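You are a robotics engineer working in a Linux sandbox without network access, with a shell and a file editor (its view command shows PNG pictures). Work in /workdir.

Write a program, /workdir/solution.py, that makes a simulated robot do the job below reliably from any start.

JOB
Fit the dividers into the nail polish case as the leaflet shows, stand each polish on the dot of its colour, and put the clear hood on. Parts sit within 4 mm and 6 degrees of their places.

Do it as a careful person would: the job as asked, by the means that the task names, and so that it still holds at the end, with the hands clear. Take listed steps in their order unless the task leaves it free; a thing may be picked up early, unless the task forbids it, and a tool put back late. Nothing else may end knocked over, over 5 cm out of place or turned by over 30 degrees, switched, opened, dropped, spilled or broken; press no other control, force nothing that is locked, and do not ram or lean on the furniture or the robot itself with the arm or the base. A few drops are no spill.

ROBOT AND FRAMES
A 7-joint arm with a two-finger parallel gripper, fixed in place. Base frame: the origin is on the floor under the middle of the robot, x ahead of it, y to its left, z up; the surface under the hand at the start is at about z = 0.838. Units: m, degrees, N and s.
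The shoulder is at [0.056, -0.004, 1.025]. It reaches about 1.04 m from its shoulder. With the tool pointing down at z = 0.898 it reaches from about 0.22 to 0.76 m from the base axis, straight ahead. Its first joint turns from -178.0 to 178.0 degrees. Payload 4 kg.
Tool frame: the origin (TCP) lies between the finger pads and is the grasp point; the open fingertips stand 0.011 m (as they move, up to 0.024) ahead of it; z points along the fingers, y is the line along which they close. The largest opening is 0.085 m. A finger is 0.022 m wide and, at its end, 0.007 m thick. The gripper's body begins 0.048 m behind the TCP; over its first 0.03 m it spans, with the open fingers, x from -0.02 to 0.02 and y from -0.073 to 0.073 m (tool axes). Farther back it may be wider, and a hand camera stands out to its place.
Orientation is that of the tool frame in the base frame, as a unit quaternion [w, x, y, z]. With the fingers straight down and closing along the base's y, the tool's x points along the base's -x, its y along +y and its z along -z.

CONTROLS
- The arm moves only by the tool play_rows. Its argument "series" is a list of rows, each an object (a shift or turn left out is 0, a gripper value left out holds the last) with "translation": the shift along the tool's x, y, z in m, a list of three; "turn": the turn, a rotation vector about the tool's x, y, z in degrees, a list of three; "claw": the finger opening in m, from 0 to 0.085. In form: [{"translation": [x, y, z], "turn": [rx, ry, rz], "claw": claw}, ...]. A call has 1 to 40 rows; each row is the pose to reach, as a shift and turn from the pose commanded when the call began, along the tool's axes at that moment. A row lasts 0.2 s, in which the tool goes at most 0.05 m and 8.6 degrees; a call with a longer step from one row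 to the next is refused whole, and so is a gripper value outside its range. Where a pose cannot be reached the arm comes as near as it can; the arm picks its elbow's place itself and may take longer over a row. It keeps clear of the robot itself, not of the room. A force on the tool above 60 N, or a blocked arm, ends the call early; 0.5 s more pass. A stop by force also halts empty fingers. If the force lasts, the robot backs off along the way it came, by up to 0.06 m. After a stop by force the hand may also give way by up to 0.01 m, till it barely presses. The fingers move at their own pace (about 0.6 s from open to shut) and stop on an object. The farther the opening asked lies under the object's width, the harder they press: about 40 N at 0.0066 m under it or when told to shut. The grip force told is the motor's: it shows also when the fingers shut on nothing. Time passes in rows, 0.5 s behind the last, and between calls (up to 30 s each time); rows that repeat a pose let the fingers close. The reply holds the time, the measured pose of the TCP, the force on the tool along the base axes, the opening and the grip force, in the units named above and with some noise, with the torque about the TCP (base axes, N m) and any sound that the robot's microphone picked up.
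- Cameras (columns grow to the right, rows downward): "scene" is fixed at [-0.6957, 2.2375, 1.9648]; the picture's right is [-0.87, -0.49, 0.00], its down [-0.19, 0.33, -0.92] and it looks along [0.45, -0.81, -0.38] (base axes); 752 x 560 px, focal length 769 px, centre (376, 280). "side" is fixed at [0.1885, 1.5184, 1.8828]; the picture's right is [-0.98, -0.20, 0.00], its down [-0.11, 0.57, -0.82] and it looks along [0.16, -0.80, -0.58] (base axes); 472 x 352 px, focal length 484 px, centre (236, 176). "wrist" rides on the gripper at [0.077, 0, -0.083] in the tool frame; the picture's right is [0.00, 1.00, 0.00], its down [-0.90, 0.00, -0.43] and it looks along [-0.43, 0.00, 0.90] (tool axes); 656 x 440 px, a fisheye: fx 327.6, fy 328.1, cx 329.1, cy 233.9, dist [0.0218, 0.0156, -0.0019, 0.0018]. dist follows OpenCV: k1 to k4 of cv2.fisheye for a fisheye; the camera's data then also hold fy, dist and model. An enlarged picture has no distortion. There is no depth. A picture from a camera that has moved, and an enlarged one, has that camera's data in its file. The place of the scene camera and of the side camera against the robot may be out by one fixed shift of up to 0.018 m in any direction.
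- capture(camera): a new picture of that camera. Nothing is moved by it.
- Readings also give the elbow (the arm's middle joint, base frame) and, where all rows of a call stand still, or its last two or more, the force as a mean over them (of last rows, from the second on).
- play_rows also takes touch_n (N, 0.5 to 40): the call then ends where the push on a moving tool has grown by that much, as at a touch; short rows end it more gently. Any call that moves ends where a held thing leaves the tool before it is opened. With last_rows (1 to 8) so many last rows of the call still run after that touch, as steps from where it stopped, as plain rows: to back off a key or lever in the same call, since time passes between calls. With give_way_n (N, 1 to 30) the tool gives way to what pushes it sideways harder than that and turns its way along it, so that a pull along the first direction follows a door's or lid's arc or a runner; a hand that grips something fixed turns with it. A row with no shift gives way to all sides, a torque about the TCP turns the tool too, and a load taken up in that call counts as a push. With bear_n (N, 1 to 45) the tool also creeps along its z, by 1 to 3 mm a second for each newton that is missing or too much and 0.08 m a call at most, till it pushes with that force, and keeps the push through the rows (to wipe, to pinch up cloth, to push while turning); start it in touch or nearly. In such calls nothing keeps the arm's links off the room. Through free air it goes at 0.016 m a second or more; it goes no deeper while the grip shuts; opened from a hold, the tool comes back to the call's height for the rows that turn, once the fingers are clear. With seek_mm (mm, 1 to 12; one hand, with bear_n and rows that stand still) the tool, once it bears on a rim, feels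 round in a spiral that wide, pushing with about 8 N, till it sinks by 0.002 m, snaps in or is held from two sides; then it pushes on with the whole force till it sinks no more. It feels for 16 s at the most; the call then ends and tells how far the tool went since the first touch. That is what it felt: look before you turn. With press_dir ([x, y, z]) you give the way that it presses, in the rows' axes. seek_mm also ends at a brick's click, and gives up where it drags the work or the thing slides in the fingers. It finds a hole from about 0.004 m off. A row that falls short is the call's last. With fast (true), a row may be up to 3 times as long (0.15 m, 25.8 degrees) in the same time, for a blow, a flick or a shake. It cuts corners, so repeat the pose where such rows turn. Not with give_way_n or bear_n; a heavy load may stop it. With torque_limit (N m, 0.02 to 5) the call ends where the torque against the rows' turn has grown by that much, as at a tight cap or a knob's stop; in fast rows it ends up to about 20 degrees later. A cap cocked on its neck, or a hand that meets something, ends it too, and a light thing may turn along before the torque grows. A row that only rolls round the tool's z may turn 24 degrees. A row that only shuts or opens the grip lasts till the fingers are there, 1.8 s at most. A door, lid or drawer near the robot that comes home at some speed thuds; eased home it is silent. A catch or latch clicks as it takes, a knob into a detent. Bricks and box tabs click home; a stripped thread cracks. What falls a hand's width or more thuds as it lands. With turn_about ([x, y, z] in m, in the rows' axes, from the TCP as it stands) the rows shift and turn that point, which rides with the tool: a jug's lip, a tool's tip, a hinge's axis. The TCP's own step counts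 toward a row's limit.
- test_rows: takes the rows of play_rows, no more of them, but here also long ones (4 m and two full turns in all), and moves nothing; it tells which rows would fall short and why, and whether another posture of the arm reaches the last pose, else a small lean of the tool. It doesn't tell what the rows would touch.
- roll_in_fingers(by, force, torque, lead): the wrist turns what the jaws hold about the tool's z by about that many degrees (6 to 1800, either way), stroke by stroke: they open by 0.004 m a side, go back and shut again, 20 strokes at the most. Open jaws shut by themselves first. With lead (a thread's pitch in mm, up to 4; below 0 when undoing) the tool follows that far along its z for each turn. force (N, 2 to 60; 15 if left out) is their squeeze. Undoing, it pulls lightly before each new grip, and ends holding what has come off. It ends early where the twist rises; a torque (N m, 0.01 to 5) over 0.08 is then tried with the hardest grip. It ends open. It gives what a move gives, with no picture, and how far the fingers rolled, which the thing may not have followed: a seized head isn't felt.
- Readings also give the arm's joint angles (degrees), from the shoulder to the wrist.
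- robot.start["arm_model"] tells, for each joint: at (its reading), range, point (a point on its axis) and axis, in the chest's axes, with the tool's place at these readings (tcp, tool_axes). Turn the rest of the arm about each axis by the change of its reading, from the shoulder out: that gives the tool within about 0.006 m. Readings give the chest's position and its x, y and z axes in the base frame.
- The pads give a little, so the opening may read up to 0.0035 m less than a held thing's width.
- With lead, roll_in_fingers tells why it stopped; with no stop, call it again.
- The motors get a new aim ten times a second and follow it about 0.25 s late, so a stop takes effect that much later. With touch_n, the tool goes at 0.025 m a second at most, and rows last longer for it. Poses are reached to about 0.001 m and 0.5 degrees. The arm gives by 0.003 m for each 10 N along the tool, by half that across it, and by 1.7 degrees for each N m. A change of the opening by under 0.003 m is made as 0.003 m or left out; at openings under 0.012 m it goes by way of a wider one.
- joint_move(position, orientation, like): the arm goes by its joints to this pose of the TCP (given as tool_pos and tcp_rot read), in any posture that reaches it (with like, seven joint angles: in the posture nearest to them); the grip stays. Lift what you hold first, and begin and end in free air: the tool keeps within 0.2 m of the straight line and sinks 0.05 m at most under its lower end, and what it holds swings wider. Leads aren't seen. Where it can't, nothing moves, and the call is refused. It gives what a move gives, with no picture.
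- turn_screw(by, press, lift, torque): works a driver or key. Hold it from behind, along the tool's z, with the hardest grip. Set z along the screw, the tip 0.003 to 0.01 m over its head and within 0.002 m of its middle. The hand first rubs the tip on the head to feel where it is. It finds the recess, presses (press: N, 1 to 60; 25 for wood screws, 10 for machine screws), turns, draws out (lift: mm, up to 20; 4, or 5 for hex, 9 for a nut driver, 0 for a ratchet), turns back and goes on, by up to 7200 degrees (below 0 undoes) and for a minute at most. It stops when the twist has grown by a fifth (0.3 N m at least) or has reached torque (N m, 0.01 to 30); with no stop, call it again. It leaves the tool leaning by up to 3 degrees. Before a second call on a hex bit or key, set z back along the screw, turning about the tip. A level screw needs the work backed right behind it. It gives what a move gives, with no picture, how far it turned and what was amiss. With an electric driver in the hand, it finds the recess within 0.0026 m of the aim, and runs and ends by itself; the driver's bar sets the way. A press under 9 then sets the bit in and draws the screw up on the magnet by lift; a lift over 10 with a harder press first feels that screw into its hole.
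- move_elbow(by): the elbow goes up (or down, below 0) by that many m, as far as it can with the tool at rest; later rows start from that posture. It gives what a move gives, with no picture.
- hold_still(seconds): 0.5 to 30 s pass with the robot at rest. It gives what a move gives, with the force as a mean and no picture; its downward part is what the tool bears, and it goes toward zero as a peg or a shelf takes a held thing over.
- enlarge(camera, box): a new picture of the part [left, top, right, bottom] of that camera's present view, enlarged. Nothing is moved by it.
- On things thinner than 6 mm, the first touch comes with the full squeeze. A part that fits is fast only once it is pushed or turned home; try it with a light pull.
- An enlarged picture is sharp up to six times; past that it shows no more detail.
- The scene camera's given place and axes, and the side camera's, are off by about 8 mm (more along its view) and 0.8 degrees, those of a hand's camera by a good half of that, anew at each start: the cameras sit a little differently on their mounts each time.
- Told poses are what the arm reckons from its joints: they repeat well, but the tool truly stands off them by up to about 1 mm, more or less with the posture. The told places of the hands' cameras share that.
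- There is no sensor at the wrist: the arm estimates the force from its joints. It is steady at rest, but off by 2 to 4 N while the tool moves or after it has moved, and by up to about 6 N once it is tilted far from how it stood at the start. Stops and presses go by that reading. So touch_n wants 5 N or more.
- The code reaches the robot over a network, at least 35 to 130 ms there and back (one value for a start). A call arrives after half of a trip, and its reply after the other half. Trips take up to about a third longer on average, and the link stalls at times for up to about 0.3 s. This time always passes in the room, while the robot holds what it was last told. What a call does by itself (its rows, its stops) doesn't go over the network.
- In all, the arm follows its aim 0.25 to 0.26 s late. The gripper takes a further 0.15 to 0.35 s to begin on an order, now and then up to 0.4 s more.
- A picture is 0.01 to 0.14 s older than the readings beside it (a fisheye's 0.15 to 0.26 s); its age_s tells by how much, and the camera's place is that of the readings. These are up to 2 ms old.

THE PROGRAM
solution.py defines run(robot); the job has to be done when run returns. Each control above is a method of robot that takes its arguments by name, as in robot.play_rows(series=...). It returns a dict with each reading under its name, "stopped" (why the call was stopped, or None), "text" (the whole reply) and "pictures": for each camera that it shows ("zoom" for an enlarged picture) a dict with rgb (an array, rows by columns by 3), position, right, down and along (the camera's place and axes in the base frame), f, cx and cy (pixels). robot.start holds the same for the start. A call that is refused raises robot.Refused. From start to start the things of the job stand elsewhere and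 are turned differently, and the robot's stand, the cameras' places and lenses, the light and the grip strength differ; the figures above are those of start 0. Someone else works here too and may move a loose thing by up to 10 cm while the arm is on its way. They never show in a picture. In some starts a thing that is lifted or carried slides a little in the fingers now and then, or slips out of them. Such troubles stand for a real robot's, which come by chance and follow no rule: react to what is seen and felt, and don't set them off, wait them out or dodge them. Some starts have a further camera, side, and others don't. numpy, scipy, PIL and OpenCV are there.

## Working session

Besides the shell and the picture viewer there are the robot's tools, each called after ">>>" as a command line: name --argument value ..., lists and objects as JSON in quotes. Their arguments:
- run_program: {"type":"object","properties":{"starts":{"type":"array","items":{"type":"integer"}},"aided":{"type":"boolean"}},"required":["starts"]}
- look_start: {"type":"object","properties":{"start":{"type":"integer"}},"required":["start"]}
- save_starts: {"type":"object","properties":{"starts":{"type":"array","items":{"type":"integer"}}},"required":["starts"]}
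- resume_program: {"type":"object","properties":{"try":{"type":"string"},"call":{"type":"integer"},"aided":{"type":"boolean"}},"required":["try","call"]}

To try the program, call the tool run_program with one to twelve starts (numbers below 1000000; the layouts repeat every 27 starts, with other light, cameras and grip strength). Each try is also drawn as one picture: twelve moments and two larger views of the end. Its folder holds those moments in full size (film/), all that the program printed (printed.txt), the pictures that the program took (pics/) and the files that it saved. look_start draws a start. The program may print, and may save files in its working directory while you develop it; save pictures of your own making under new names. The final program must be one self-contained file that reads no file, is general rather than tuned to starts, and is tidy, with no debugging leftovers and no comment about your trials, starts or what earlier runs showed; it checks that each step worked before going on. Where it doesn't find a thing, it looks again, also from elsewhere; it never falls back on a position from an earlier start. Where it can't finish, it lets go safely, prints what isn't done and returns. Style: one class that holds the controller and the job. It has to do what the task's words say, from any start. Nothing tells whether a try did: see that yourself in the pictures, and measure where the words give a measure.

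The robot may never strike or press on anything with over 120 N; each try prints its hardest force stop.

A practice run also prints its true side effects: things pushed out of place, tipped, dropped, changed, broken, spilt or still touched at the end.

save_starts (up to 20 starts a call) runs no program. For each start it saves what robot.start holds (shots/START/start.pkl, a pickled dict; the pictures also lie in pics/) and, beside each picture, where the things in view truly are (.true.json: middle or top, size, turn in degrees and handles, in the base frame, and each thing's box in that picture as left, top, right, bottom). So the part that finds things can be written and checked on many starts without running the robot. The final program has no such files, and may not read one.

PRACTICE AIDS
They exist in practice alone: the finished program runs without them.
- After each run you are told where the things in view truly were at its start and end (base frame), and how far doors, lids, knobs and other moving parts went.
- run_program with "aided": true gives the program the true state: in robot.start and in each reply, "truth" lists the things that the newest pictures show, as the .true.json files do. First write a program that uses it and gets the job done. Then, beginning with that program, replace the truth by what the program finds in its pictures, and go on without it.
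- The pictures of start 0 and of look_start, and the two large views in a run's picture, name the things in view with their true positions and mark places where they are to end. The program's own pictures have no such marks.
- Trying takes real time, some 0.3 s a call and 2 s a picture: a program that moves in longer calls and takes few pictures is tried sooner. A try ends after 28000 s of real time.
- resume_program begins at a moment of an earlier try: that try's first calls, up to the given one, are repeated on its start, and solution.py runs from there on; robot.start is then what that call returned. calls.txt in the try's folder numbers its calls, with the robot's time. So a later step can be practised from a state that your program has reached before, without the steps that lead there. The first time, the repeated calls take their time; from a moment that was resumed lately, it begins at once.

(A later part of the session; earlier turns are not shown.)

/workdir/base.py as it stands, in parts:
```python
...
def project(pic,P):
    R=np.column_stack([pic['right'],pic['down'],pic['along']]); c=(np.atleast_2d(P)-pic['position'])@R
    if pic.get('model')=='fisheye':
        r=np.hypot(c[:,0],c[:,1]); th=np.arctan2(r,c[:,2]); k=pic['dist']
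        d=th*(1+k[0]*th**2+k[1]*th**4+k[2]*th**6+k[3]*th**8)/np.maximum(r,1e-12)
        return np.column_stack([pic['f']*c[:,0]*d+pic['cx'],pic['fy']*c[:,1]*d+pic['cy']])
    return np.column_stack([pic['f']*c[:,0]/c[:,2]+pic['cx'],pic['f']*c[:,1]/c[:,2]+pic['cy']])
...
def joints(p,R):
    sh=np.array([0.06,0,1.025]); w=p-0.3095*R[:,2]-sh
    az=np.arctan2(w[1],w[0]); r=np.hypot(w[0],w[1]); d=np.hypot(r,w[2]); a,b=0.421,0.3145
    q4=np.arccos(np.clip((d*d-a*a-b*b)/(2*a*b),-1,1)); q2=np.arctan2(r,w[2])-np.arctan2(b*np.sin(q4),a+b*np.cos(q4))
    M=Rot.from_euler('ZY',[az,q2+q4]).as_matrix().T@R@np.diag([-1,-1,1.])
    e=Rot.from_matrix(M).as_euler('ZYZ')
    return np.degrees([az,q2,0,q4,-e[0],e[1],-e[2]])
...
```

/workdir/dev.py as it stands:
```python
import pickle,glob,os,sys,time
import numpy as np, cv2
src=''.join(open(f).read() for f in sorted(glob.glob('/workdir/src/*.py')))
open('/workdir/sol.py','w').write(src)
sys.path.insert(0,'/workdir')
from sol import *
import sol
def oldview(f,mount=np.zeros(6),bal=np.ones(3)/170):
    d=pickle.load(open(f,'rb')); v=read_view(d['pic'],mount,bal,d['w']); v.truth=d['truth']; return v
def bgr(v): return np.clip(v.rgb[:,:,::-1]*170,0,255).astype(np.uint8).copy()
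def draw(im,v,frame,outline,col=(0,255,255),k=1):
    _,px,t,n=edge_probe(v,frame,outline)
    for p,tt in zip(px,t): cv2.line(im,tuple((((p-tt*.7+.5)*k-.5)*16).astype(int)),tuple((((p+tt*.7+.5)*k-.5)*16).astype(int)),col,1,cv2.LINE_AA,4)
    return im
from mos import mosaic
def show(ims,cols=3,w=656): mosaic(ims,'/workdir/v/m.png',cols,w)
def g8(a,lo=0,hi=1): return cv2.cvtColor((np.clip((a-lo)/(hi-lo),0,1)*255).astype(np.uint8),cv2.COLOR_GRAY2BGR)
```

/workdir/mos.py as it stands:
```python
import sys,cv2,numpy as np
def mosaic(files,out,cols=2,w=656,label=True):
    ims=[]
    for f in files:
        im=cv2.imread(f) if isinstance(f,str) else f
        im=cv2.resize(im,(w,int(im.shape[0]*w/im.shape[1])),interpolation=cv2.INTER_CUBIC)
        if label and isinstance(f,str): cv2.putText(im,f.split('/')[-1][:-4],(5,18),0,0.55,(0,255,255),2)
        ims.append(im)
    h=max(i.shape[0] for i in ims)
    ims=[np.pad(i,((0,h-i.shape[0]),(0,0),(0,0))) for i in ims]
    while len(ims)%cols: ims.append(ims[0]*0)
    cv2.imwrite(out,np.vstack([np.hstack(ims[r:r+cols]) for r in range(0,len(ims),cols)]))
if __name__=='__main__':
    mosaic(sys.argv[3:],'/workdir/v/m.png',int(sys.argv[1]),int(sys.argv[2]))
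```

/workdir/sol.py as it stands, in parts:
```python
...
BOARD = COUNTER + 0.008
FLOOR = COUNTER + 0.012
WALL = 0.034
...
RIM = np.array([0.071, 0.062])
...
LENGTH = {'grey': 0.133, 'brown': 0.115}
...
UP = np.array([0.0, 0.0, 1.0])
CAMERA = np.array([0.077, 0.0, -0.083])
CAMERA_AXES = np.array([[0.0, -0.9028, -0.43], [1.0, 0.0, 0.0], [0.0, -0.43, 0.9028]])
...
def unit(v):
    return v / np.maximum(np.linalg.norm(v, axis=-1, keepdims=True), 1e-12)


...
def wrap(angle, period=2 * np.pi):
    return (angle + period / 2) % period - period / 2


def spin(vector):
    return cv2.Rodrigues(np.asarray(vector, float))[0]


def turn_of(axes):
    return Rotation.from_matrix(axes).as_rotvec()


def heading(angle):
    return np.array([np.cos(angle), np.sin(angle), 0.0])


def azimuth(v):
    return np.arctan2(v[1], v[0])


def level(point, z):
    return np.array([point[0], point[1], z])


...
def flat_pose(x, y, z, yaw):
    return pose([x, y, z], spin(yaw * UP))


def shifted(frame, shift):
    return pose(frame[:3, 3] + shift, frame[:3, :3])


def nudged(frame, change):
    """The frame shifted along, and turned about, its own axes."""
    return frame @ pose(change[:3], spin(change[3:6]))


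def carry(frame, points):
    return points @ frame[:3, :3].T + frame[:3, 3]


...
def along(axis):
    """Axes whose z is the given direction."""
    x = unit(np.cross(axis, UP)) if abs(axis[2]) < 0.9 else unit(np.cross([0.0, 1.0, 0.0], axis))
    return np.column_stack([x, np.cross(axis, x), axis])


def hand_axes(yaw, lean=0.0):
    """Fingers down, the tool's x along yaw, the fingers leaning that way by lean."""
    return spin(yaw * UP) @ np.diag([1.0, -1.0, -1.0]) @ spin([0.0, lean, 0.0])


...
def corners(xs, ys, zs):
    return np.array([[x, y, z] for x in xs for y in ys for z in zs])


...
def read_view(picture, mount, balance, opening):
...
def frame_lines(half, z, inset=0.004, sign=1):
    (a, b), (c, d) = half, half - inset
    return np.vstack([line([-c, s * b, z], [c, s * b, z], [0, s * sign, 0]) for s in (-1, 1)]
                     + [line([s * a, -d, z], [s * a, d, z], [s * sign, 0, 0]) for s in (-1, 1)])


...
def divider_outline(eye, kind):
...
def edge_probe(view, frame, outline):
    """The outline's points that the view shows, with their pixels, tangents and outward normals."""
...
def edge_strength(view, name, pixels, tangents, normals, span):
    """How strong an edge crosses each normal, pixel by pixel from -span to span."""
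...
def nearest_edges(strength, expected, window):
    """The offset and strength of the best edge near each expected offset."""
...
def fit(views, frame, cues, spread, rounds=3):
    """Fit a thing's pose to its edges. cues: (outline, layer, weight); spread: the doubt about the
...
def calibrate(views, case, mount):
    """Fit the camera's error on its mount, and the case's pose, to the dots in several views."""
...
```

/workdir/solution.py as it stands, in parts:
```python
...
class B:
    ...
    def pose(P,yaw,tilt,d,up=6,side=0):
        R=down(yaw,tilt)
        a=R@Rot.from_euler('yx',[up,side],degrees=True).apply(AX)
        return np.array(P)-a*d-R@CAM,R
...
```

```bash
cd /workdir && cat > src/e_arm.py <<'E'


# ------------------------------------------------------------------ the arm

SHOULDER = np.array([0.06, 0.0, 1.025])
UPPER_ARM, FOREARM, HAND = 0.421, 0.3145, 0.3095


def joints_for(tool):
    """The joint angles, in degrees, that reach a pose with the elbow up."""
    wrist = tool[:3, 3] - HAND * tool[:3, 2] - SHOULDER
    bend = np.arccos(np.clip((wrist @ wrist - UPPER_ARM ** 2 - FOREARM ** 2) / (2 * UPPER_ARM * FOREARM), -1, 1))
    lift = (np.arctan2(np.hypot(*wrist[:2]), wrist[2])
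            - np.arctan2(FOREARM * np.sin(bend), UPPER_ARM + FOREARM * np.cos(bend)))
    rest = (spin(azimuth(wrist) * UP) @ spin([0.0, lift + bend, 0.0])).T @ tool[:3, :3] * [-1, -1, 1]
    return np.degrees([azimuth(wrist), lift, 0.0, bend, -np.arctan2(rest[1, 2], rest[0, 2]),
                       np.arccos(np.clip(rest[2, 2], -1, 1)), -np.arctan2(rest[2, 1], -rest[2, 0])])


def slack(tool):
    """How many degrees the nearest joint keeps from an awkward angle; below 0 the pose is out of reach."""
    first, _, _, elbow, roll, wrist, twist = joints_for(tool)
    return min(150 - abs(first), elbow - 16, 140 - elbow, 120 - abs(roll), wrist - 14, 113 - wrist, 166 - abs(twist))


def straight(start, end, step=0.04, turn=7.0):
    change = turn_of(start[:3, :3].T @ end[:3, :3])
    shift = end[:3, 3] - start[:3, 3]
    count = int(max(np.linalg.norm(shift) / step, np.degrees(np.linalg.norm(change)) / turn)) + 1
    return [pose(start[:3, 3] + part * shift, start[:3, :3] @ spin(part * change))
            for part in np.arange(1, count + 1) / count]


def swung(start, end, step=0.04):
    """Poses round the arm's base from start to end, on which the last joint never has to wrap."""
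    def terms(tool):
        offset = tool[:3, 3] - SHOULDER
        return np.array([azimuth(offset), np.hypot(*offset[:2]), offset[2], joints_for(tool)[6],
                         *(tool[:3, 2] @ spin(azimuth(offset) * UP))])

    first, last = terms(start), terms(end)
    marks = [start]
    for part in np.arange(1, 60) / 60:
        angle, radius, height, twist, *way = first + part * (last - first)
        tool = pose(SHOULDER + radius * heading(angle) + height * UP, spin(angle * UP) @ along(unit(np.array(way))))
        marks.append(nudged(tool, [0, 0, 0, 0, 0, np.radians(joints_for(tool)[6] - twist)]))
    marks.append(end)
    effort = np.cumsum([max(np.linalg.norm(b[:3, 3] - a[:3, 3]) / step,
                            np.degrees(np.linalg.norm(turn_of(a[:3, :3].T @ b[:3, :3]))) / 7.0)
                        for a, b in zip(marks, marks[1:])])
    count = int(effort[-1]) + 1
    poses = []
    for at in np.interp(np.arange(1, count + 1) / count * effort[-1], [0, *effort], np.arange(61))[:-1]:
        a, b = marks[int(at)], marks[int(at) + 1]
        poses.append(pose(a[:3, 3] + at % 1 * (b[:3, 3] - a[:3, 3]),
                          a[:3, :3] @ spin(at % 1 * turn_of(a[:3, :3].T @ b[:3, :3]))))
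    return poses + [end]


def eye_pose(place, yaw, lean):
    """The tool's pose that puts the camera at a place; yaw counts from the arm's own direction."""
    axes = hand_axes(azimuth(place - SHOULDER) + np.radians(yaw), np.radians(lean))
    return pose(place - axes @ CAMERA, axes)
E
cat > x1.py <<'E'


import pickle
class Fitter:
    def __init__(self, robot):
        self.robot = robot
        self.mount, self.balance = np.zeros(6), np.ones(3) / 170
        self.lens = robot.start['pictures']['wrist']
        self.take(robot.start)
        self.n=0
        self.logf=open('log.txt','w')
    def log(self,*a):
        print(*a,file=self.logf,flush=True)
    def take(self, reply):
        w, x, y, z = reply['tcp_rot']
        self.tool = pose(reply['tool_pos'], Rotation.from_quat([x, y, z, w]).as_matrix())
        self.opening, self.joints = reply['grip_width'], np.array(reply['joint angles'])
        self.force = np.array(reply.get('mean force', reply['contact_force']))
        self.last=reply
        return reply['stopped']
    def play(self, poses, claw=None, **options):
        while poses:
            rows=[]
            for target in poses[:40]:
                change = np.linalg.inv(self.tool) @ target
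                turn = np.degrees(turn_of(change[:3, :3]))
                rows.append({'translation': change[:3, 3].tolist(), 'turn': turn.tolist()})
                if claw is not None: rows[-1]['claw']=float(claw)
                if np.linalg.norm(turn)>150: break
            stop=self.take(self.robot.play_rows(series=rows, **options))
            e=np.linalg.inv(target)@self.tool
            self.log('play',len(rows),'to',(target[:3,3]*1e3).round(1),'err',((self.tool[:3,3]-target[:3,3])*1e3).round(2),np.degrees(target[:3,:3]@turn_of(e[:3,:3])).round(2),'F',self.force,self.last['torque'],'w',self.opening,self.last['grip_force'],'q',self.joints.round(),stop or '')
            if stop: return stop
            poses=poses[len(rows):]
    def glide(self,target,step=0.04,claw=None,hold=0,**o):
        return self.play(straight(self.tool,target,step)+[target]*hold,claw,**o)
    def swing(self,target,claw=None,hold=1):
        return self.play(swung(self.tool,target)+[target]*hold,claw)
    def grip(self,w):
        return self.play([self.tool]*3,w)
    def rearrange(self,target):
        x,y,z,w=Rotation.from_matrix(target[:3,:3]).as_quat()
        self.take(self.robot.joint_move(position=target[:3,3].tolist(),orientation=[w,x,y,z],like=joints_for(target).tolist()))
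    def keep(self,pic,tag):
        cv2.imwrite('%02d%s.png'%(self.n,tag),pic['rgb'][:,:,::-1])
        pickle.dump({'pic':pic,'tool':self.tool,'truth':self.truth,'w':self.opening,'mount':self.mount,'bal':self.balance},open('%02d%s.pkl'%(self.n,tag),'wb')); self.n+=1
    def look(self,tag=''):
        r=self.robot.capture(camera='wrist'); self.truth=r.get('truth')
        self.keep(r['pictures']['wrist'],tag)
        return read_view(r['pictures']['wrist'],self.mount,self.balance,self.opening)
    def zoom(self,points,tag=''):
        eye=nudged(self.tool@pose(CAMERA,CAMERA_AXES),self.mount)
        L=self.lens
        px=project(Record(place=eye[:3,3],axes=eye[:3,:3],fx=L['f'],fy=L['fy'],cx=L['cx'],cy=L['cy'],dist=np.array(L['dist'])),points)
        lo=np.clip(px.min(0)-6,0,[600,390]); hi=np.clip(px.max(0)+6,lo+40,[656,440])
        r=self.robot.enlarge(camera='wrist',box=[int(lo[0]),int(lo[1]),int(hi[0]),int(hi[1])]); self.truth=r.get('truth')
        self.keep(r['pictures']['zoom'],tag)
        return read_view(r['pictures']['zoom'],self.mount,self.balance,self.opening)
    def tr(self,name,near=None):
        c=[t for t in self.last['truth'] if t['name']==name]
        if near is not None: c.sort(key=lambda t:np.linalg.norm(np.array(t['centre'][:2])-near[:2]))
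        return c[0]
    def setup(self):
        t=self.tr('nail polish case'); self.case=flat_pose(*t['centre'][:2],FLOOR,np.radians(t['yaw']))
        c=self.case[:3,3]
        self.rearrange(eye_pose(level(c-0.1*unit(level(c-SHOULDER,0)),1.27),0,20))
        raw=self.look('w').rgb.reshape(-1,3)*170; self.balance=1/np.median(raw[raw.min(1)>90],0)
        views=[]
        for yaw,lean,d,up,side in [(-90,0,.25,12,18),(-90,10,.28,18,-18),(0,15,.28,18,-22),(0,15,.26,14,22),(90,10,.28,18,18),(90,0,.25,12,-18)]:
            R=hand_axes(azimuth(c-SHOULDER)+np.radians(yaw),np.radians(lean))
            a=R@Rotation.from_euler('yx',[up,side],degrees=True).apply(CAMERA_AXES[:,2])
            self.swing(pose(c-a*d-R@CAMERA,R),hold=2)
            views.append(self.zoom(carry(self.case,corners((-.075,.075),(-.066,.066),(0,WALL))),'c'))
        self.mount,self.case=calibrate(views,self.case,self.mount)
        self.log('mount',(self.mount[:3]*1e3).round(2),np.degrees(self.mount[3:]).round(2),'case',fmt(self.case),t)
def fmt(f): return '%s yaw %.2f tilt %s'%((f[:3,3]*1e3).round(2),np.degrees(azimuth(f[:3,0])),np.degrees(np.cross(UP,f[:3,2])[:2]).round(2))
E
cat > x1b.py <<'E'
def run(robot):
    s=Fitter(robot); s.setup()
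    t=s.tr('long grey divider',s.case[:3,3]); kind='grey'
    out=lambda e:divider_outline(e,kind)
    d=flat_pose(*t['centre'][:2],BOARD,np.radians(t['yaw']))
    if d[:3,0]@(d[:3,3]-SHOULDER)<0: d=nudged(d,[0,0,0,0,0,np.pi])
    g=lambda d,h:pose(d[:3,3]+(WALL+0.007+h)*UP,hand_axes(azimuth(d[:3,0])))
    s.swing(g(d,0.10),0.06,hold=2)
    box=corners((-.07,.07),(-.03,.03),(0,WALL))
    v=s.zoom(carry(d,box),'d')
    d,sup=fit([v],d,[(out,'edges',1.0)],[2,2,.05,1,.05,1.5]); s.log('div',fmt(d),sup,t)
    s.glide(g(d,0.03),claw=0.018)
    s.glide(g(d,0.0),step=0.01,hold=1)
    s.look('pre')
    s.grip(0.0)
    held=np.linalg.inv(s.tool)@d; s.log('held',fmt(held))
    s.glide(shifted(s.tool,0.05*UP),step=0.01,hold=1)
    s.look('up')
    box=corners((.0,.07),(-.02,.02),(0,WALL))
    s.zoom(carry(s.tool@held,box),'up')
    seat=nudged(s.case,[0,0.02,0,0,0,0])
    if joints_for(seat@np.linalg.inv(held))[6]**2>joints_for(nudged(seat,[0,0,0,0,0,np.pi])@np.linalg.inv(held))[6]**2: seat=nudged(seat,[0,0,0,0,0,np.pi])
    at=lambda h:shifted(seat,h*UP)@np.linalg.inv(held)
    s.swing(at(0.06))
    s.glide(at(WALL+0.004),step=0.01,hold=2)
    s.look('hov')
    s.zoom(carry(s.case,corners((-.075,.075),(-.066,.066),(0,WALL))),'hov')
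    s.zoom(carry(s.tool@held,corners((.02,.075),(-.02,.02),(-0.004,WALL))),'hov')
    s.glide(at(WALL-0.004),step=0.001,hold=3)
    s.zoom(carry(s.tool@held,corners((.02,.075),(-.02,.02),(-0.004,WALL))),'in')
    s.glide(at(WALL+0.004),step=0.002,hold=3)
E
cat > mk.py <<'E'
import glob,sys
src=''.join(open(f).read() for f in sorted(glob.glob('/workdir/src/*.py')))
open('/workdir/solution.py','w').write(src+''.join(open(f).read() for f in sys.argv[1:]))
E
python3 mk.py x1.py x1b.py && python3 -c "
from dev import *
a=pose([.5,.1,1.1],hand_axes(2.0,0.1)); b=pose([.4,-.3,1.0],hand_axes(-2.5,0.3))
for p in swung(a,b)[::4]: print(joints_for(p).round(),p[:3,3].round(3))
import base; print(base.joints(a[:3,3],a[:3,:3]).round(),joints_for(a).round())
"
```

```text
[  8.  20.   0.  73.  -5.  89. 100.] [0.502 0.089 1.097]
[ 4. 20.  0. 74. -3. 87. 76.] [0.509 0.044 1.087]
[-0. 21.  0. 75. -0. 86. 52.] [ 5.120e-01 -1.000e-03  1.076e+00]
[-5. 21.  0. 77.  2. 84. 28.] [ 0.51  -0.047  1.065]
[-9. 22.  0. 78.  4. 83.  4.] [ 0.503 -0.093  1.055]
[-13.  22.   0.  79.   7.  81. -20.] [ 0.491 -0.138  1.044]
[-17.  23.   0.  81.   9.  80. -44.] [ 0.475 -0.181  1.033]
[-22.  24.   0.  82.  12.  79. -68.] [ 0.454 -0.223  1.022]
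[-26.  25.   0.  83.  14.  78. -93.] [ 0.429 -0.263  1.011]
[ -31.   26.    0.   84.   16.   77. -117.] [ 0.4 -0.3  1. ]
[  9.  20.   0.  72.  -6.  89. 106.] [  9.  20.   0.  72.  -6.  89. 106.]
```

>>> run_program --starts '[0,17,12]' --aided true

```text
start 0: the program ran to its end; ended at 46 s after 31 calls; force stops 0; side effects: np long is still touched; picture: runs/008_start0/film.png
truly, at the start (base frame, m): nail polish case middle [0.583, -0.1, 0.861], turned -91.0 degrees; long grey divider middle [0.551, -0.233, 0.863], turned -6.0 degrees; short brown divider middle [0.543, -0.309, 0.863], turned -6.0 degrees; long grey divider middle [0.547, -0.271, 0.863], turned -6.0 degrees; short brown divider middle [0.539, -0.346, 0.863], turned -6.0 degrees; blue nail polish middle [0.448, 0.278, 0.852], turned 87.0 degrees; yellow nail polish middle [0.456, 0.219, 0.852], turned 90.0 degrees; pink nail polish middle [0.595, 0.189, 0.882], turned 45.0 degrees; teal nail polish middle [0.531, 0.098, 0.882], turned -63.0 degrees; red nail polish middle [0.45, 0.158, 0.852], turned -86.0 degrees; white nail polish middle [0.674, 0.156, 0.882], turned 102.0 degrees; purple nail polish middle [0.681, 0.077, 0.882], turned 11.0 degrees; orange nail polish middle [0.595, 0.056, 0.882], turned 26.0 degrees; green nail polish middle [0.598, 0.134, 0.882], turned 121.0 degrees; clear hood middle [0.528, -0.446, 0.898], turned -96.0 degrees; divider board middle [0.537, -0.368, 0.848], turned -96.0 degrees
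truly, at the end (base frame, m): nail polish case middle [0.583, -0.1, 0.861], turned -91.0 degrees; long grey divider middle [0.603, -0.099, 0.905], turned -91.0 degrees; short brown divider middle [0.543, -0.309, 0.863], turned -6.0 degrees; long grey divider middle [0.547, -0.271, 0.863], turned -6.0 degrees; short brown divider middle [0.539, -0.346, 0.863], turned -6.0 degrees; blue nail polish middle [0.448, 0.278, 0.852], turned 87.0 degrees; yellow nail polish middle [0.456, 0.219, 0.852], turned 90.0 degrees; pink nail polish middle [0.595, 0.189, 0.882], turned 45.0 degrees; teal nail polish middle [0.531, 0.098, 0.882], turned -63.0 degrees; red nail polish middle [0.45, 0.158, 0.852], turned -86.0 degrees; white nail polish middle [0.674, 0.156, 0.882], turned 102.0 degrees; purple nail polish middle [0.681, 0.077, 0.882], turned 11.0 degrees; orange nail polish middle [0.595, 0.056, 0.882], turned 26.0 degrees; green nail polish middle [0.598, 0.134, 0.882], turned 121.0 degrees; clear hood middle [0.528, -0.446, 0.898], turned -96.0 degrees; straightener jaw middle [0.8, -0.171, 0.886], turned to 8.0 degrees (shut 0.0, open 8.0)
truly, parts that move: wax warmer dial turns from 0 (shut) to 180 (open) degrees: 0 at the start, 0 to 0 on the way, 0 at the end; straightener jaw turns from 0 (shut) to 8 (open) degrees: 8 at the start, 8 to 8 on the way, 8 at the end

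start 17: the program ran to its end; ended at 46 s after 31 calls; force stops 0; side effects: np long is still touched; picture: runs/008_start17/film.png
truly, at the start (base frame, m): nail polish case middle [0.441, 0.36, 0.861], turned -51.0 degrees; long grey divider middle [0.537, 0.275, 0.863], turned 48.0 degrees; short brown divider middle [0.593, 0.224, 0.863], turned 48.0 degrees; long grey divider middle [0.565, 0.25, 0.863], turned 48.0 degrees; short brown divider middle [0.621, 0.199, 0.863], turned 48.0 degrees; blue nail polish middle [0.163, 0.594, 0.882], turned -167.0 degrees; yellow nail polish middle [0.297, 0.588, 0.882], turned -88.0 degrees; pink nail polish middle [0.236, 0.533, 0.882], turned 164.0 degrees; teal nail polish middle [0.33, 0.431, 0.882], turned 58.0 degrees; red nail polish middle [0.339, 0.536, 0.882], turned -18.0 degrees; white nail polish middle [0.217, 0.691, 0.882], turned 151.0 degrees; purple nail polish middle [0.256, 0.486, 0.882], turned 30.0 degrees; orange nail polish middle [0.377, 0.494, 0.882], turned 80.0 degrees; green nail polish middle [0.331, 0.694, 0.852], turned 129.0 degrees; clear hood middle [0.695, 0.132, 0.898], turned -42.0 degrees; polish board middle [0.262, 0.551, 0.842], turned -53.0 degrees
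truly, at the end (base frame, m): nail polish case middle [0.442, 0.36, 0.861], turned -52.0 degrees; long grey divider middle [0.457, 0.373, 0.905], turned 128.0 degrees; short brown divider middle [0.593, 0.224, 0.863], turned 48.0 degrees; long grey divider middle [0.565, 0.25, 0.863], turned 48.0 degrees; short brown divider middle [0.621, 0.199, 0.863], turned 48.0 degrees; blue nail polish middle [0.163, 0.594, 0.882], turned -167.0 degrees; yellow nail polish middle [0.297, 0.588, 0.882], turned -88.0 degrees; pink nail polish middle [0.236, 0.533, 0.882], turned 164.0 degrees; teal nail polish middle [0.33, 0.431, 0.882], turned 58.0 degrees; red nail polish middle [0.339, 0.536, 0.882], turned -18.0 degrees; white nail polish middle [0.217, 0.691, 0.882], turned 151.0 degrees; purple nail polish middle [0.256, 0.486, 0.882], turned 30.0 degrees; orange nail polish middle [0.377, 0.494, 0.882], turned 80.0 degrees; green nail polish middle [0.331, 0.694, 0.852], turned 129.0 degrees; clear hood middle [0.695, 0.132, 0.898], turned -42.0 degrees; straightener jaw middle [0.651, 0.48, 0.886], turned to 8.0 degrees (shut 0.0, open 8.0)
truly, parts that move: wax warmer dial turns from 0 (shut) to 180 (open) degrees: 0 at the start, 0 to 0 on the way, 0 at the end; straightener jaw turns from 0 (shut) to 8 (open) degrees: 8 at the start, 8 to 8 on the way, 8 at the end

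start 12: the program ran to its end; ended at 46 s after 31 calls; force stops 0; side effects: np long is still touched; picture: runs/008_start12/film.png
truly, at the start (base frame, m): nail polish case middle [0.524, -0.012, 0.861], turned -91.0 degrees; long grey divider middle [0.61, -0.182, 0.863], turned 4.0 degrees; short brown divider middle [0.616, -0.258, 0.863], turned 4.0 degrees; long grey divider middle [0.613, -0.22, 0.863], turned 4.0 degrees; short brown divider middle [0.619, -0.295, 0.863], turned 4.0 degrees; blue nail polish middle [0.629, 0.184, 0.882], turned -161.0 degrees; yellow nail polish middle [0.491, 0.388, 0.882], turned -118.0 degrees; pink nail polish middle [0.636, 0.262, 0.882], turned 38.0 degrees; teal nail polish middle [0.536, 0.289, 0.882], turned 9.0 degrees; red nail polish middle [0.562, 0.153, 0.882], turned 30.0 degrees; white nail polish middle [0.564, 0.345, 0.882], turned -120.0 degrees; purple nail polish middle [0.559, 0.209, 0.882], turned 99.0 degrees; orange nail polish middle [0.398, 0.209, 0.852], turned -91.0 degrees; green nail polish middle [0.615, 0.345, 0.882], turned -90.0 degrees; clear hood middle [0.626, -0.395, 0.898], turned -86.0 degrees; straightener jaw middle [0.75, -0.071, 0.886], turned to 8.0 degrees (shut 0.0, open 8.0)
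truly, at the end (base frame, m): nail polish case middle [0.524, -0.012, 0.861], turned -91.0 degrees; long grey divider middle [0.544, -0.012, 0.905], turned -91.0 degrees; short brown divider middle [0.616, -0.258, 0.863], turned 4.0 degrees; long grey divider middle [0.613, -0.22, 0.863], turned 4.0 degrees; short brown divider middle [0.619, -0.295, 0.863], turned 4.0 degrees; blue nail polish middle [0.629, 0.184, 0.882], turned -161.0 degrees; yellow nail polish middle [0.491, 0.388, 0.882], turned -118.0 degrees; pink nail polish middle [0.636, 0.262, 0.882], turned 38.0 degrees; teal nail polish middle [0.536, 0.289, 0.882], turned 9.0 degrees; red nail polish middle [0.562, 0.153, 0.882], turned 30.0 degrees; white nail polish middle [0.564, 0.345, 0.882], turned -120.0 degrees; purple nail polish middle [0.559, 0.209, 0.882], turned 99.0 degrees; orange nail polish middle [0.398, 0.209, 0.852], turned -91.0 degrees; green nail polish middle [0.615, 0.345, 0.882], turned -90.0 degrees; clear hood middle [0.626, -0.395, 0.898], turned -86.0 degrees; straightener jaw middle [0.75, -0.071, 0.886], turned to 8.0 degrees (shut 0.0, open 8.0)
truly, parts that move: straightener jaw turns from 0 (shut) to 8 (open) degrees: 8 at the start, 8 to 8 on the way, 8 at the end; wax warmer dial turns from 0 (shut) to 180 (open) degrees: 0 at the start, 0 to 0 on the way, 0 at the end; hair straightener switch slides from 0 (shut) to 10 (open) mm: 0 at the start, 0 to 0 on the way, 0 at the end
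```

```bash
cd /workdir && for s in 0 17 12; do tail -n +8 runs/008_start$s/log.txt | cut -c1-260; done; ls runs/008_start0; python3 mos.py 4 490 runs/008_start{0,17,12}/{07d,10up,12hov,13hov}.png
```

```text
play 15 to [ 551. -233.  987.] err [0.  0.1 0.5] [0.23 0.1  0.16] F [0.7  0.67 0.95] [-0.17, -0.01, 0.0] w 0.0601 0.1 q [-28.  35.  -4.  69.   2.  76.  18.] 
div [ 551.86 -232.91  846.  ] yaw -6.32 tilt [ 0.14 -0.01] 0.9230228600208478 {'name': 'long grey divider', 'centre': [0.551, -0.233, 0.863], 'size': [0.133, 0.004, 0.034], 'yaw': -6.0, 'tilt': 0, 'foot_top_z': [0.846, 0.88]}
play 2 to [ 551.9 -232.9  917. ] err [ 0.44 -0.19 -0.8 ] [ 0.   -0.    0.01] F [0.3 0.4 1. ] [-0.07, 0.07, -0.06] w 0.0182 0.0 q [-28.  38.  -4.  76.   2.  66.  17.] 
play 4 to [ 551.9 -232.9  887. ] err [-0.26  0.21  0.1 ] [0.   0.   0.01] F [-0.4  0.3  1.3] [-0.05, 0.02, -0.1] w 0.0182 0.0 q [-28.  40.  -4.  79.   3.  61.  17.] 
play 3 to [ 551.6 -232.7  887.1] err [-0.1 -0.3  0.4] [-0.36 -0.21  0.  ] F [0.31 0.37 0.85] [0.12, 0.04, -0.08] w 0.004 35.8 q [-27.  40.  -4.  80.   3.  61.  17.] 
held [ 0.17 -0.37 41.5 ] yaw 0.01 tilt [-0.47  0.25]
play 7 to [ 551.5 -233.   937.5] err [ 0.4  0.3 -0.1] [ 0. -0.  0.] F [-1.   0.1 -0.8] [0.05, -0.11, -0.08] w 0.004 35.9 q [-27.  37.  -4.  75.   2.  68.  17.] 
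play 14 to [603.3 -99.9 951.4] err [ 0.67 -0.65  0.45] [-0.08  0.18 -0.18] F [-0.3 -0.5  0.2] [0.0, -0.02, -0.06] w 0.004 36.1 q [ -1.  38.  17.  71. -10.  73. -73.] 
play 5 to [603.3 -99.9 929.4] err [-0.73  0.05 -0.25] [ 0.16 -0.23 -0.18] F [-0.88  0.44  0.15] [-0.1, -0.27, 0.02] w 0.004 35.6 q [ -2.  39.  15.  74. -10.  69. -74.] 
play 11 to [603.3 -99.9 921.4] err [ 0.37 -0.05 -0.05] [-0.08  0.02  0.14] F [-0.32 -0.18  1.7 ] [-0.04, -0.14, 0.01] w 0.004 36.0 q [ -2.  39.  15.  74. -10.  68. -73.] 
play 8 to [603.3 -99.9 929.4] err [ 0.07  0.65 -0.25] [0.08 0.01 0.14] F [ 0.15  0.6  -1.62] [-0.18, 0.0, -0.05] w 0.004 35.3 q [ -2.  39.  15.  73. -10.  70. -74.] 
play 15 to [537. 275. 987.] err [-0.3  0.2 -0.2] [ 0.   0.  -0.1] F [-0.34 -0.64  0.3 ] [0.09, -0.16, -0.18] w 0.0601 0.0 q [25. 36. -8. 67.  5. 77. 14.] 
div [536.97 275.43 846.  ] yaw 47.80 tilt [-0.22 -0.25] 0.9030890798839739 {'name': 'long grey divider', 'centre': [0.537, 0.275, 0.863], 'size': [0.133, 0.004, 0.034], 'yaw': 48.0, 'tilt': 0, 'foot_top_z': [0.846, 0.88]}
play 2 to [537.  275.4 917. ] err [-0.17  0.07  0.2 ] [-0.09  0.21  0.2 ] F [-1.  -0.6 -0.1] [0.03, -0.25, 0.1] w 0.018 0.1 q [25. 39. -8. 75.  6. 67. 14.] 
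play 5 to [537.  275.4 887. ] err [ 0.43 -0.03 -0.  ] [-0.12 -0.3  -0.26] F [-1.9  0.2 -0.3] [-0.03, -0.44, 0.16] w 0.018 0.2 q [26. 41. -8. 77.  6. 62. 13.] 
play 3 to [537.4 275.4 887. ] err [ 0.  -0.1 -0.1] [-0.  0.  0.] F [-1.92  0.28 -0.17] [-0.04, -0.43, 0.17] w 0.004 31.8 q [26. 41. -8. 78.  6. 62. 13.] 
held [-0.27 -0.62 40.9 ] yaw -0.26 tilt [0.03 0.12]
play 7 to [537.4 275.3 936.9] err [0.1 0.5 0.9] [-0.  0.  0.] F [-1.   0.6 -0.8] [-0.14, -0.16, 0.02] w 0.004 32.5 q [26. 38. -8. 73.  6. 69. 14.] 
play 13 to [457.8 372.5 950.9] err [-0.18 -0.58 -0.53] [ 0.03  0.11 -0.05] F [-1.2 -0.6 -0.7] [-0.03, -0.27, 0.0] w 0.004 31.8 q [ 28.  39. -27.  72.  17.  72.  73.] 
play 5 to [457.8 372.5 928.9] err [-0.28 -0.28  0.47] [ 0.03  0.11 -0.05] F [-1.7   0.09 -0.57] [0.03, -0.19, 0.09] w 0.004 31.2 q [ 28.  40. -27.  75.  18.  69.  72.] 
play 12 to [457.8 372.5 920.9] err [ 0.32 -0.28 -0.93] [-0.07  0.16  0.16] F [-1.07 -0.25 -0.68] [-0.23, 0.02, 0.22] w 0.004 31.7 q [ 28.  41. -27.  75.  18.  68.  72.] 
play 8 to [457.8 372.5 928.9] err [-0.38  0.62  0.27] [ 0.03  0.11 -0.05] F [-0.25 -0.26 -0.91] [0.01, -0.12, 0.03] w 0.004 32.0 q [ 28.  40. -27.  74.  18.  69.  72.] 
play 15 to [ 610. -182.  987.] err [-0.3 -0.7  1.2] [-0.12  0.11  0.01] F [-0.08  1.38 -0.89] [-0.32, -0.04, -0.03] w 0.06 0.0 q [-21.  40.  -5.  59.   3.  81.  21.] 
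div [ 609.97 -181.43  846.  ] yaw 4.45 tilt [0.11 0.01] 0.9108150519303305 {'name': 'long grey divider', 'centre': [0.61, -0.182, 0.863], 'size': [0.133, 0.004, 0.034], 'yaw': 4.0, 'tilt': 0, 'foot_top_z': [0.846, 0.88]}
play 2 to [ 610.  -181.4  917. ] err [0.03 0.23 0.7 ] [-0.22 -0.35  0.02] F [-0.2  1.7  0.5] [-0.4, -0.09, -0.13] w 0.018 0.2 q [-21.  42.  -4.  68.   3.  69.  21.] 
play 5 to [ 610.  -181.4  887. ] err [-0.77  0.13 -0.5 ] [ 0.24 -0.22  0.02] F [-0.6  0.2  0.6] [-0.14, 0.0, 0.02] w 0.018 0.0 q [-21.  44.  -5.  70.   3.  65.  21.] 
play 3 to [ 609.2 -181.3  886.5] err [ 0.1  0.1 -0.1] [-0.25  0.56  0.  ] F [-0.9   1.13 -0.74] [-0.18, -0.31, -0.02] w 0.0041 39.5 q [-20.  44.  -4.  70.   4.  66.  20.] 
held [ 0.89  0.29 40.4 ] yaw 0.02 tilt [-0.1  -0.34]
play 7 to [ 609.3 -181.2  936.4] err [ 0.5 -0.4  0.2] [-0. -0.  0.] F [-0.8  0.3 -0.5] [-0.16, -0.21, -0.24] w 0.0041 39.6 q [-20.  42.  -4.  65.   3.  73.  21.] 
play 15 to [544.8 -11.2 950.4] err [0.1  0.55 0.53] [ 0.14 -0.42  0.13] F [-0.5  2.3 -1. ] [-0.22, -0.14, -0.01] w 0.0041 40.0 q [  9.  28.  16.  88.  -9.  65. -81.] 
play 5 to [544.8 -11.2 928.4] err [ 0.1  -0.05  0.03] [-0.1  -0.01 -0.35] F [-0.08  1.4  -0.48] [-0.21, -0.07, -0.07] w 0.0041 39.2 q [  9.  30.  16.  89. -10.  62. -82.] 
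play 12 to [544.8 -11.2 920.4] err [ 0.2  -0.55 -0.37] [0.22 0.31 0.13] F [-0.43  1.68 -0.03] [-0.34, -0.15, 0.01] w 0.0041 39.7 q [  8.  31.  16.  90. -10.  61. -80.] 
play 8 to [544.8 -11.2 928.4] err [-0.3   0.05  0.33] [-0.1  -0.01  0.13] F [-0.3   1.8  -0.15] [-0.26, -0.11, -0.3] w 0.0041 39.6 q [  9.  30.  16.  89.  -9.  62. -81.] 
00w.pkl
00w.png
01c.pkl
01c.png
02c.pkl
02c.png
03c.pkl
03c.png
04c.pkl
04c.png
05c.pkl
05c.png
06c.pkl
06c.png
07d.pkl
07d.png
08pre.pkl
08pre.png
09up.pkl
09up.png
10up.pkl
10up.png
11hov.pkl
11hov.png
12hov.pkl
12hov.png
13hov.pkl
13hov.png
14in.pkl
14in.png
calls.txt
film
film.png
log.txt
pics
printed.txt
solution.py
```

View /workdir/v/m.png

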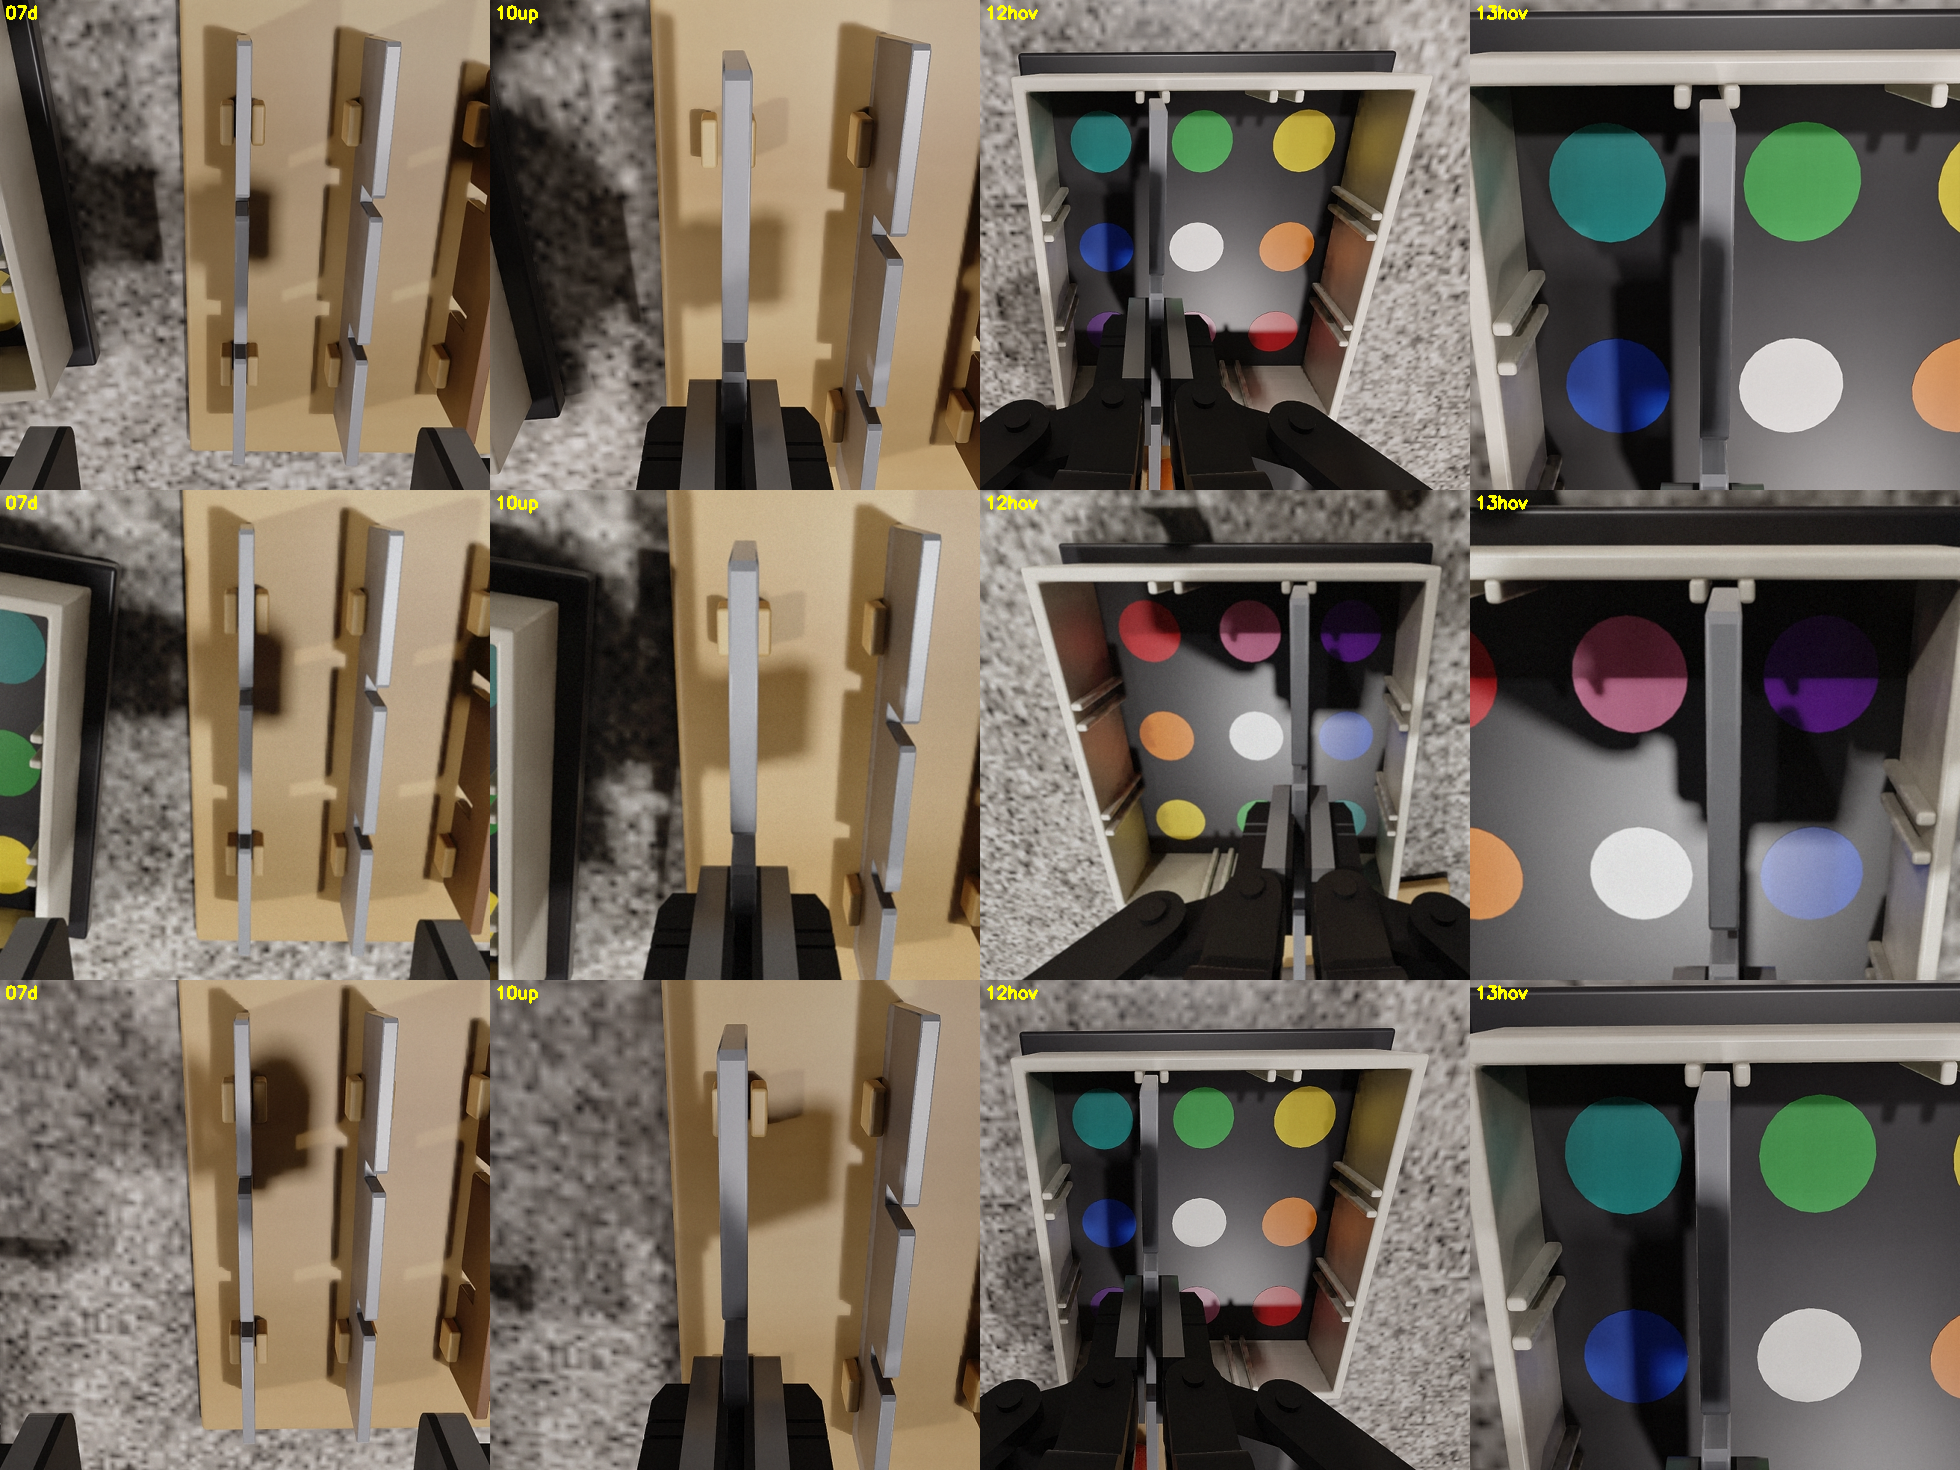

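```bash
cd /workdir && cat >> dev.py <<'E'
def lv(f,mount=None):
    d=pickle.load(open(f,'rb')); v=read_view(d['pic'],d['mount'] if mount is None else mount,d['bal'],d['w']); v.truth=d['truth']; v.d=d; return v
def fmt(f): return '%s yaw %.2f tilt %s'%((f[:3,3]*1e3).round(2),np.degrees(azimuth(f[:3,0])),np.degrees(np.cross(UP,f[:3,2])[:2]).round(2))
def big(v,k=1.5): return cv2.resize(bgr(v),None,fx=k,fy=k,interpolation=cv2.INTER_CUBIC)
def tframe(t,z=None): return flat_pose(*t['centre'][:2],t['foot_top_z'][0] if z is None else z,np.radians(t['yaw']))
def tget(v,name): return [t for t in v.truth if t['name']==name]
E
cat > t3.py <<'E'
from dev import *
ims=[]
for st in (0,17,12):
    D=f'runs/008_start{st}/'
    print([l for l in open(D+'log.txt') if l.startswith('mount')][0][:130])
    v=lv(D+'07d.pkl'); m=v.d['mount']
    C=[lv(D+'%02dc.pkl'%i,m) for i in range(1,7)]
    case,s=fit(C,tframe(tget(C[0],'nail polish case')[0],FLOOR),[(dots_outline,'light',1.)],[1,1,.01,.01,.01,.5]); print('case',fmt(case),s)
    H=lv(D+'12hov.pkl'); c2,s=fit([H],case,[(dots_outline,'light',1.)],[1,1,1,.3,.3,.5]); print('hov ',fmt(c2),s)
    # offsets of each rim line
    for vs,fr in ((C,case),([H],c2)):
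      out=[]
      for name,half,sg in (('outer',RIM,1),('inner',RIM-.004,-1)):
        for ax in (0,1):
            r=[]
            for w in vs:
                def ol(e):
                    E=frame_lines(half,WALL,sign=sg); return E[abs(E[:,6+ax])>.5]
                P,px,t,n=edge_probe(w,fr,ol)
                if not len(P): continue
                sc=np.sum((project(w,carry(fr,P+1e-3*np.sign(P)*np.eye(3)[ax]))-px)*n,1)
                off,top=nearest_edges(edge_strength(w,'light',px,t,n,12),0*sc,4.0)
                r+=list((off/sc)[top>.15])
            out.append('%s%d %.2f(%.2f)'%(name,ax,half[ax]*1e3+np.median(r),np.subtract(*np.percentile(r,[75,25]))))
      print(out)
    t=min(tget(v,'long grey divider'),key=lambda t:np.linalg.norm(t['centre']-case[:3,3]))
    for L in (.130,.131,.132,.133):
        LENGTH['grey']=L
        d,s=fit([v],tframe(t),[(lambda e:divider_outline(e,'grey'),'edges',1)],[2,2,.01,1,.01,1.5]); print(L,fmt(d),round(s,3))
    ims.append(draw(big(v),v,d,lambda e:divider_outline(e,'grey'),k=1.5)[:,330:800])
    ims.append(draw(draw(big(H),H,c2,dots_outline,k=1.5),H,c2,case_outline,k=1.5))
cv2.imwrite('v/m.png',np.hstack(ims[:3]))
E
python3 t3.py
```

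```text
mount [-1.73  0.93  2.3 ] [-0.25 -0.56 -0.08] case [583.36 -99.76 849.94] yaw -91.28 tilt [0. 0.] {'name': 'nail polish case', 'ce
case [583.35 -99.76 850.  ] yaw -91.28 tilt [0. 0.] 0.98837646523176
hov  [583.08 -99.74 849.83] yaw -91.27 tilt [0.03 0.04] 0.9590163934426229
['outer0 70.45(0.60)', 'outer1 61.64(0.57)', 'inner0 66.77(0.43)', 'inner1 57.64(0.63)']
['outer0 71.78(0.01)', 'outer1 61.35(0.19)', 'inner0 66.87(0.03)', 'inner1 57.49(0.29)']
0.13 [ 551.69 -232.89  846.  ] yaw -6.32 tilt [ 0.14 -0.02] 0.934
0.131 [ 552.12 -232.93  846.  ] yaw -6.32 tilt [ 0.14 -0.02] 0.947
0.132 [ 551.88 -232.91  846.  ] yaw -6.32 tilt [ 0.14 -0.02] 0.931
0.133 [ 551.87 -232.91  846.  ] yaw -6.32 tilt [ 0.14 -0.01] 0.923
mount [0.7  0.56 5.91] [ 0.47  0.1  -0.25] case [441.75 359.48 850.03] yaw -51.49 tilt [0. 0.] {'name': 'nail polish case', 'centr
case [441.77 359.49 850.  ] yaw -51.45 tilt [ 0. -0.] 0.983078494093023
hov  [441.82 359.35 849.87] yaw -51.46 tilt [0.   0.01] 0.955069008375574
['outer0 70.53(0.59)', 'outer1 61.49(0.28)', 'inner0 66.80(0.45)', 'inner1 57.63(0.50)']
['outer0 71.84(0.04)', 'outer1 61.42(0.24)', 'inner0 66.66(0.10)', 'inner1 57.44(0.48)']
0.13 [536.77 275.2  846.  ] yaw 47.80 tilt [-0.22 -0.24] 0.909
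0.131 [537.05 275.51 846.  ] yaw 47.80 tilt [-0.22 -0.24] 0.921
0.132 [536.88 275.33 846.  ] yaw 47.81 tilt [-0.21 -0.24] 0.914
0.133 [536.98 275.43 846.  ] yaw 47.80 tilt [-0.22 -0.25] 0.903
mount [ 1.56 -1.42  0.15] [ 0.53 -0.29  0.14] case [524.44 -11.46 849.97] yaw -90.96 tilt [0. 0.] {'name': 'nail polish case', 'ce
case [524.44 -11.47 850.  ] yaw -90.94 tilt [0. 0.] 0.9899146581792334
hov  [524.43 -11.58 849.67] yaw -90.97 tilt [0.04 0.03] 0.9546572202589454
['outer0 70.42(0.44)', 'outer1 61.47(0.61)', 'inner0 66.76(0.49)', 'inner1 57.65(0.65)']
['outer0 71.82(0.00)', 'outer1 61.40(0.14)', 'inner0 66.89(0.04)', 'inner1 57.45(0.28)']
0.13 [ 610.91 -181.31  846.  ] yaw 4.49 tilt [0.16 0.01] 0.938
0.131 [ 610.89 -181.35  846.  ] yaw 4.45 tilt [0.13 0.01] 0.955
0.132 [ 610.6  -181.36  846.  ] yaw 4.45 tilt [0.16 0.01] 0.946
0.133 [ 609.96 -181.43  846.  ] yaw 4.45 tilt [0.11 0.01] 0.911
```

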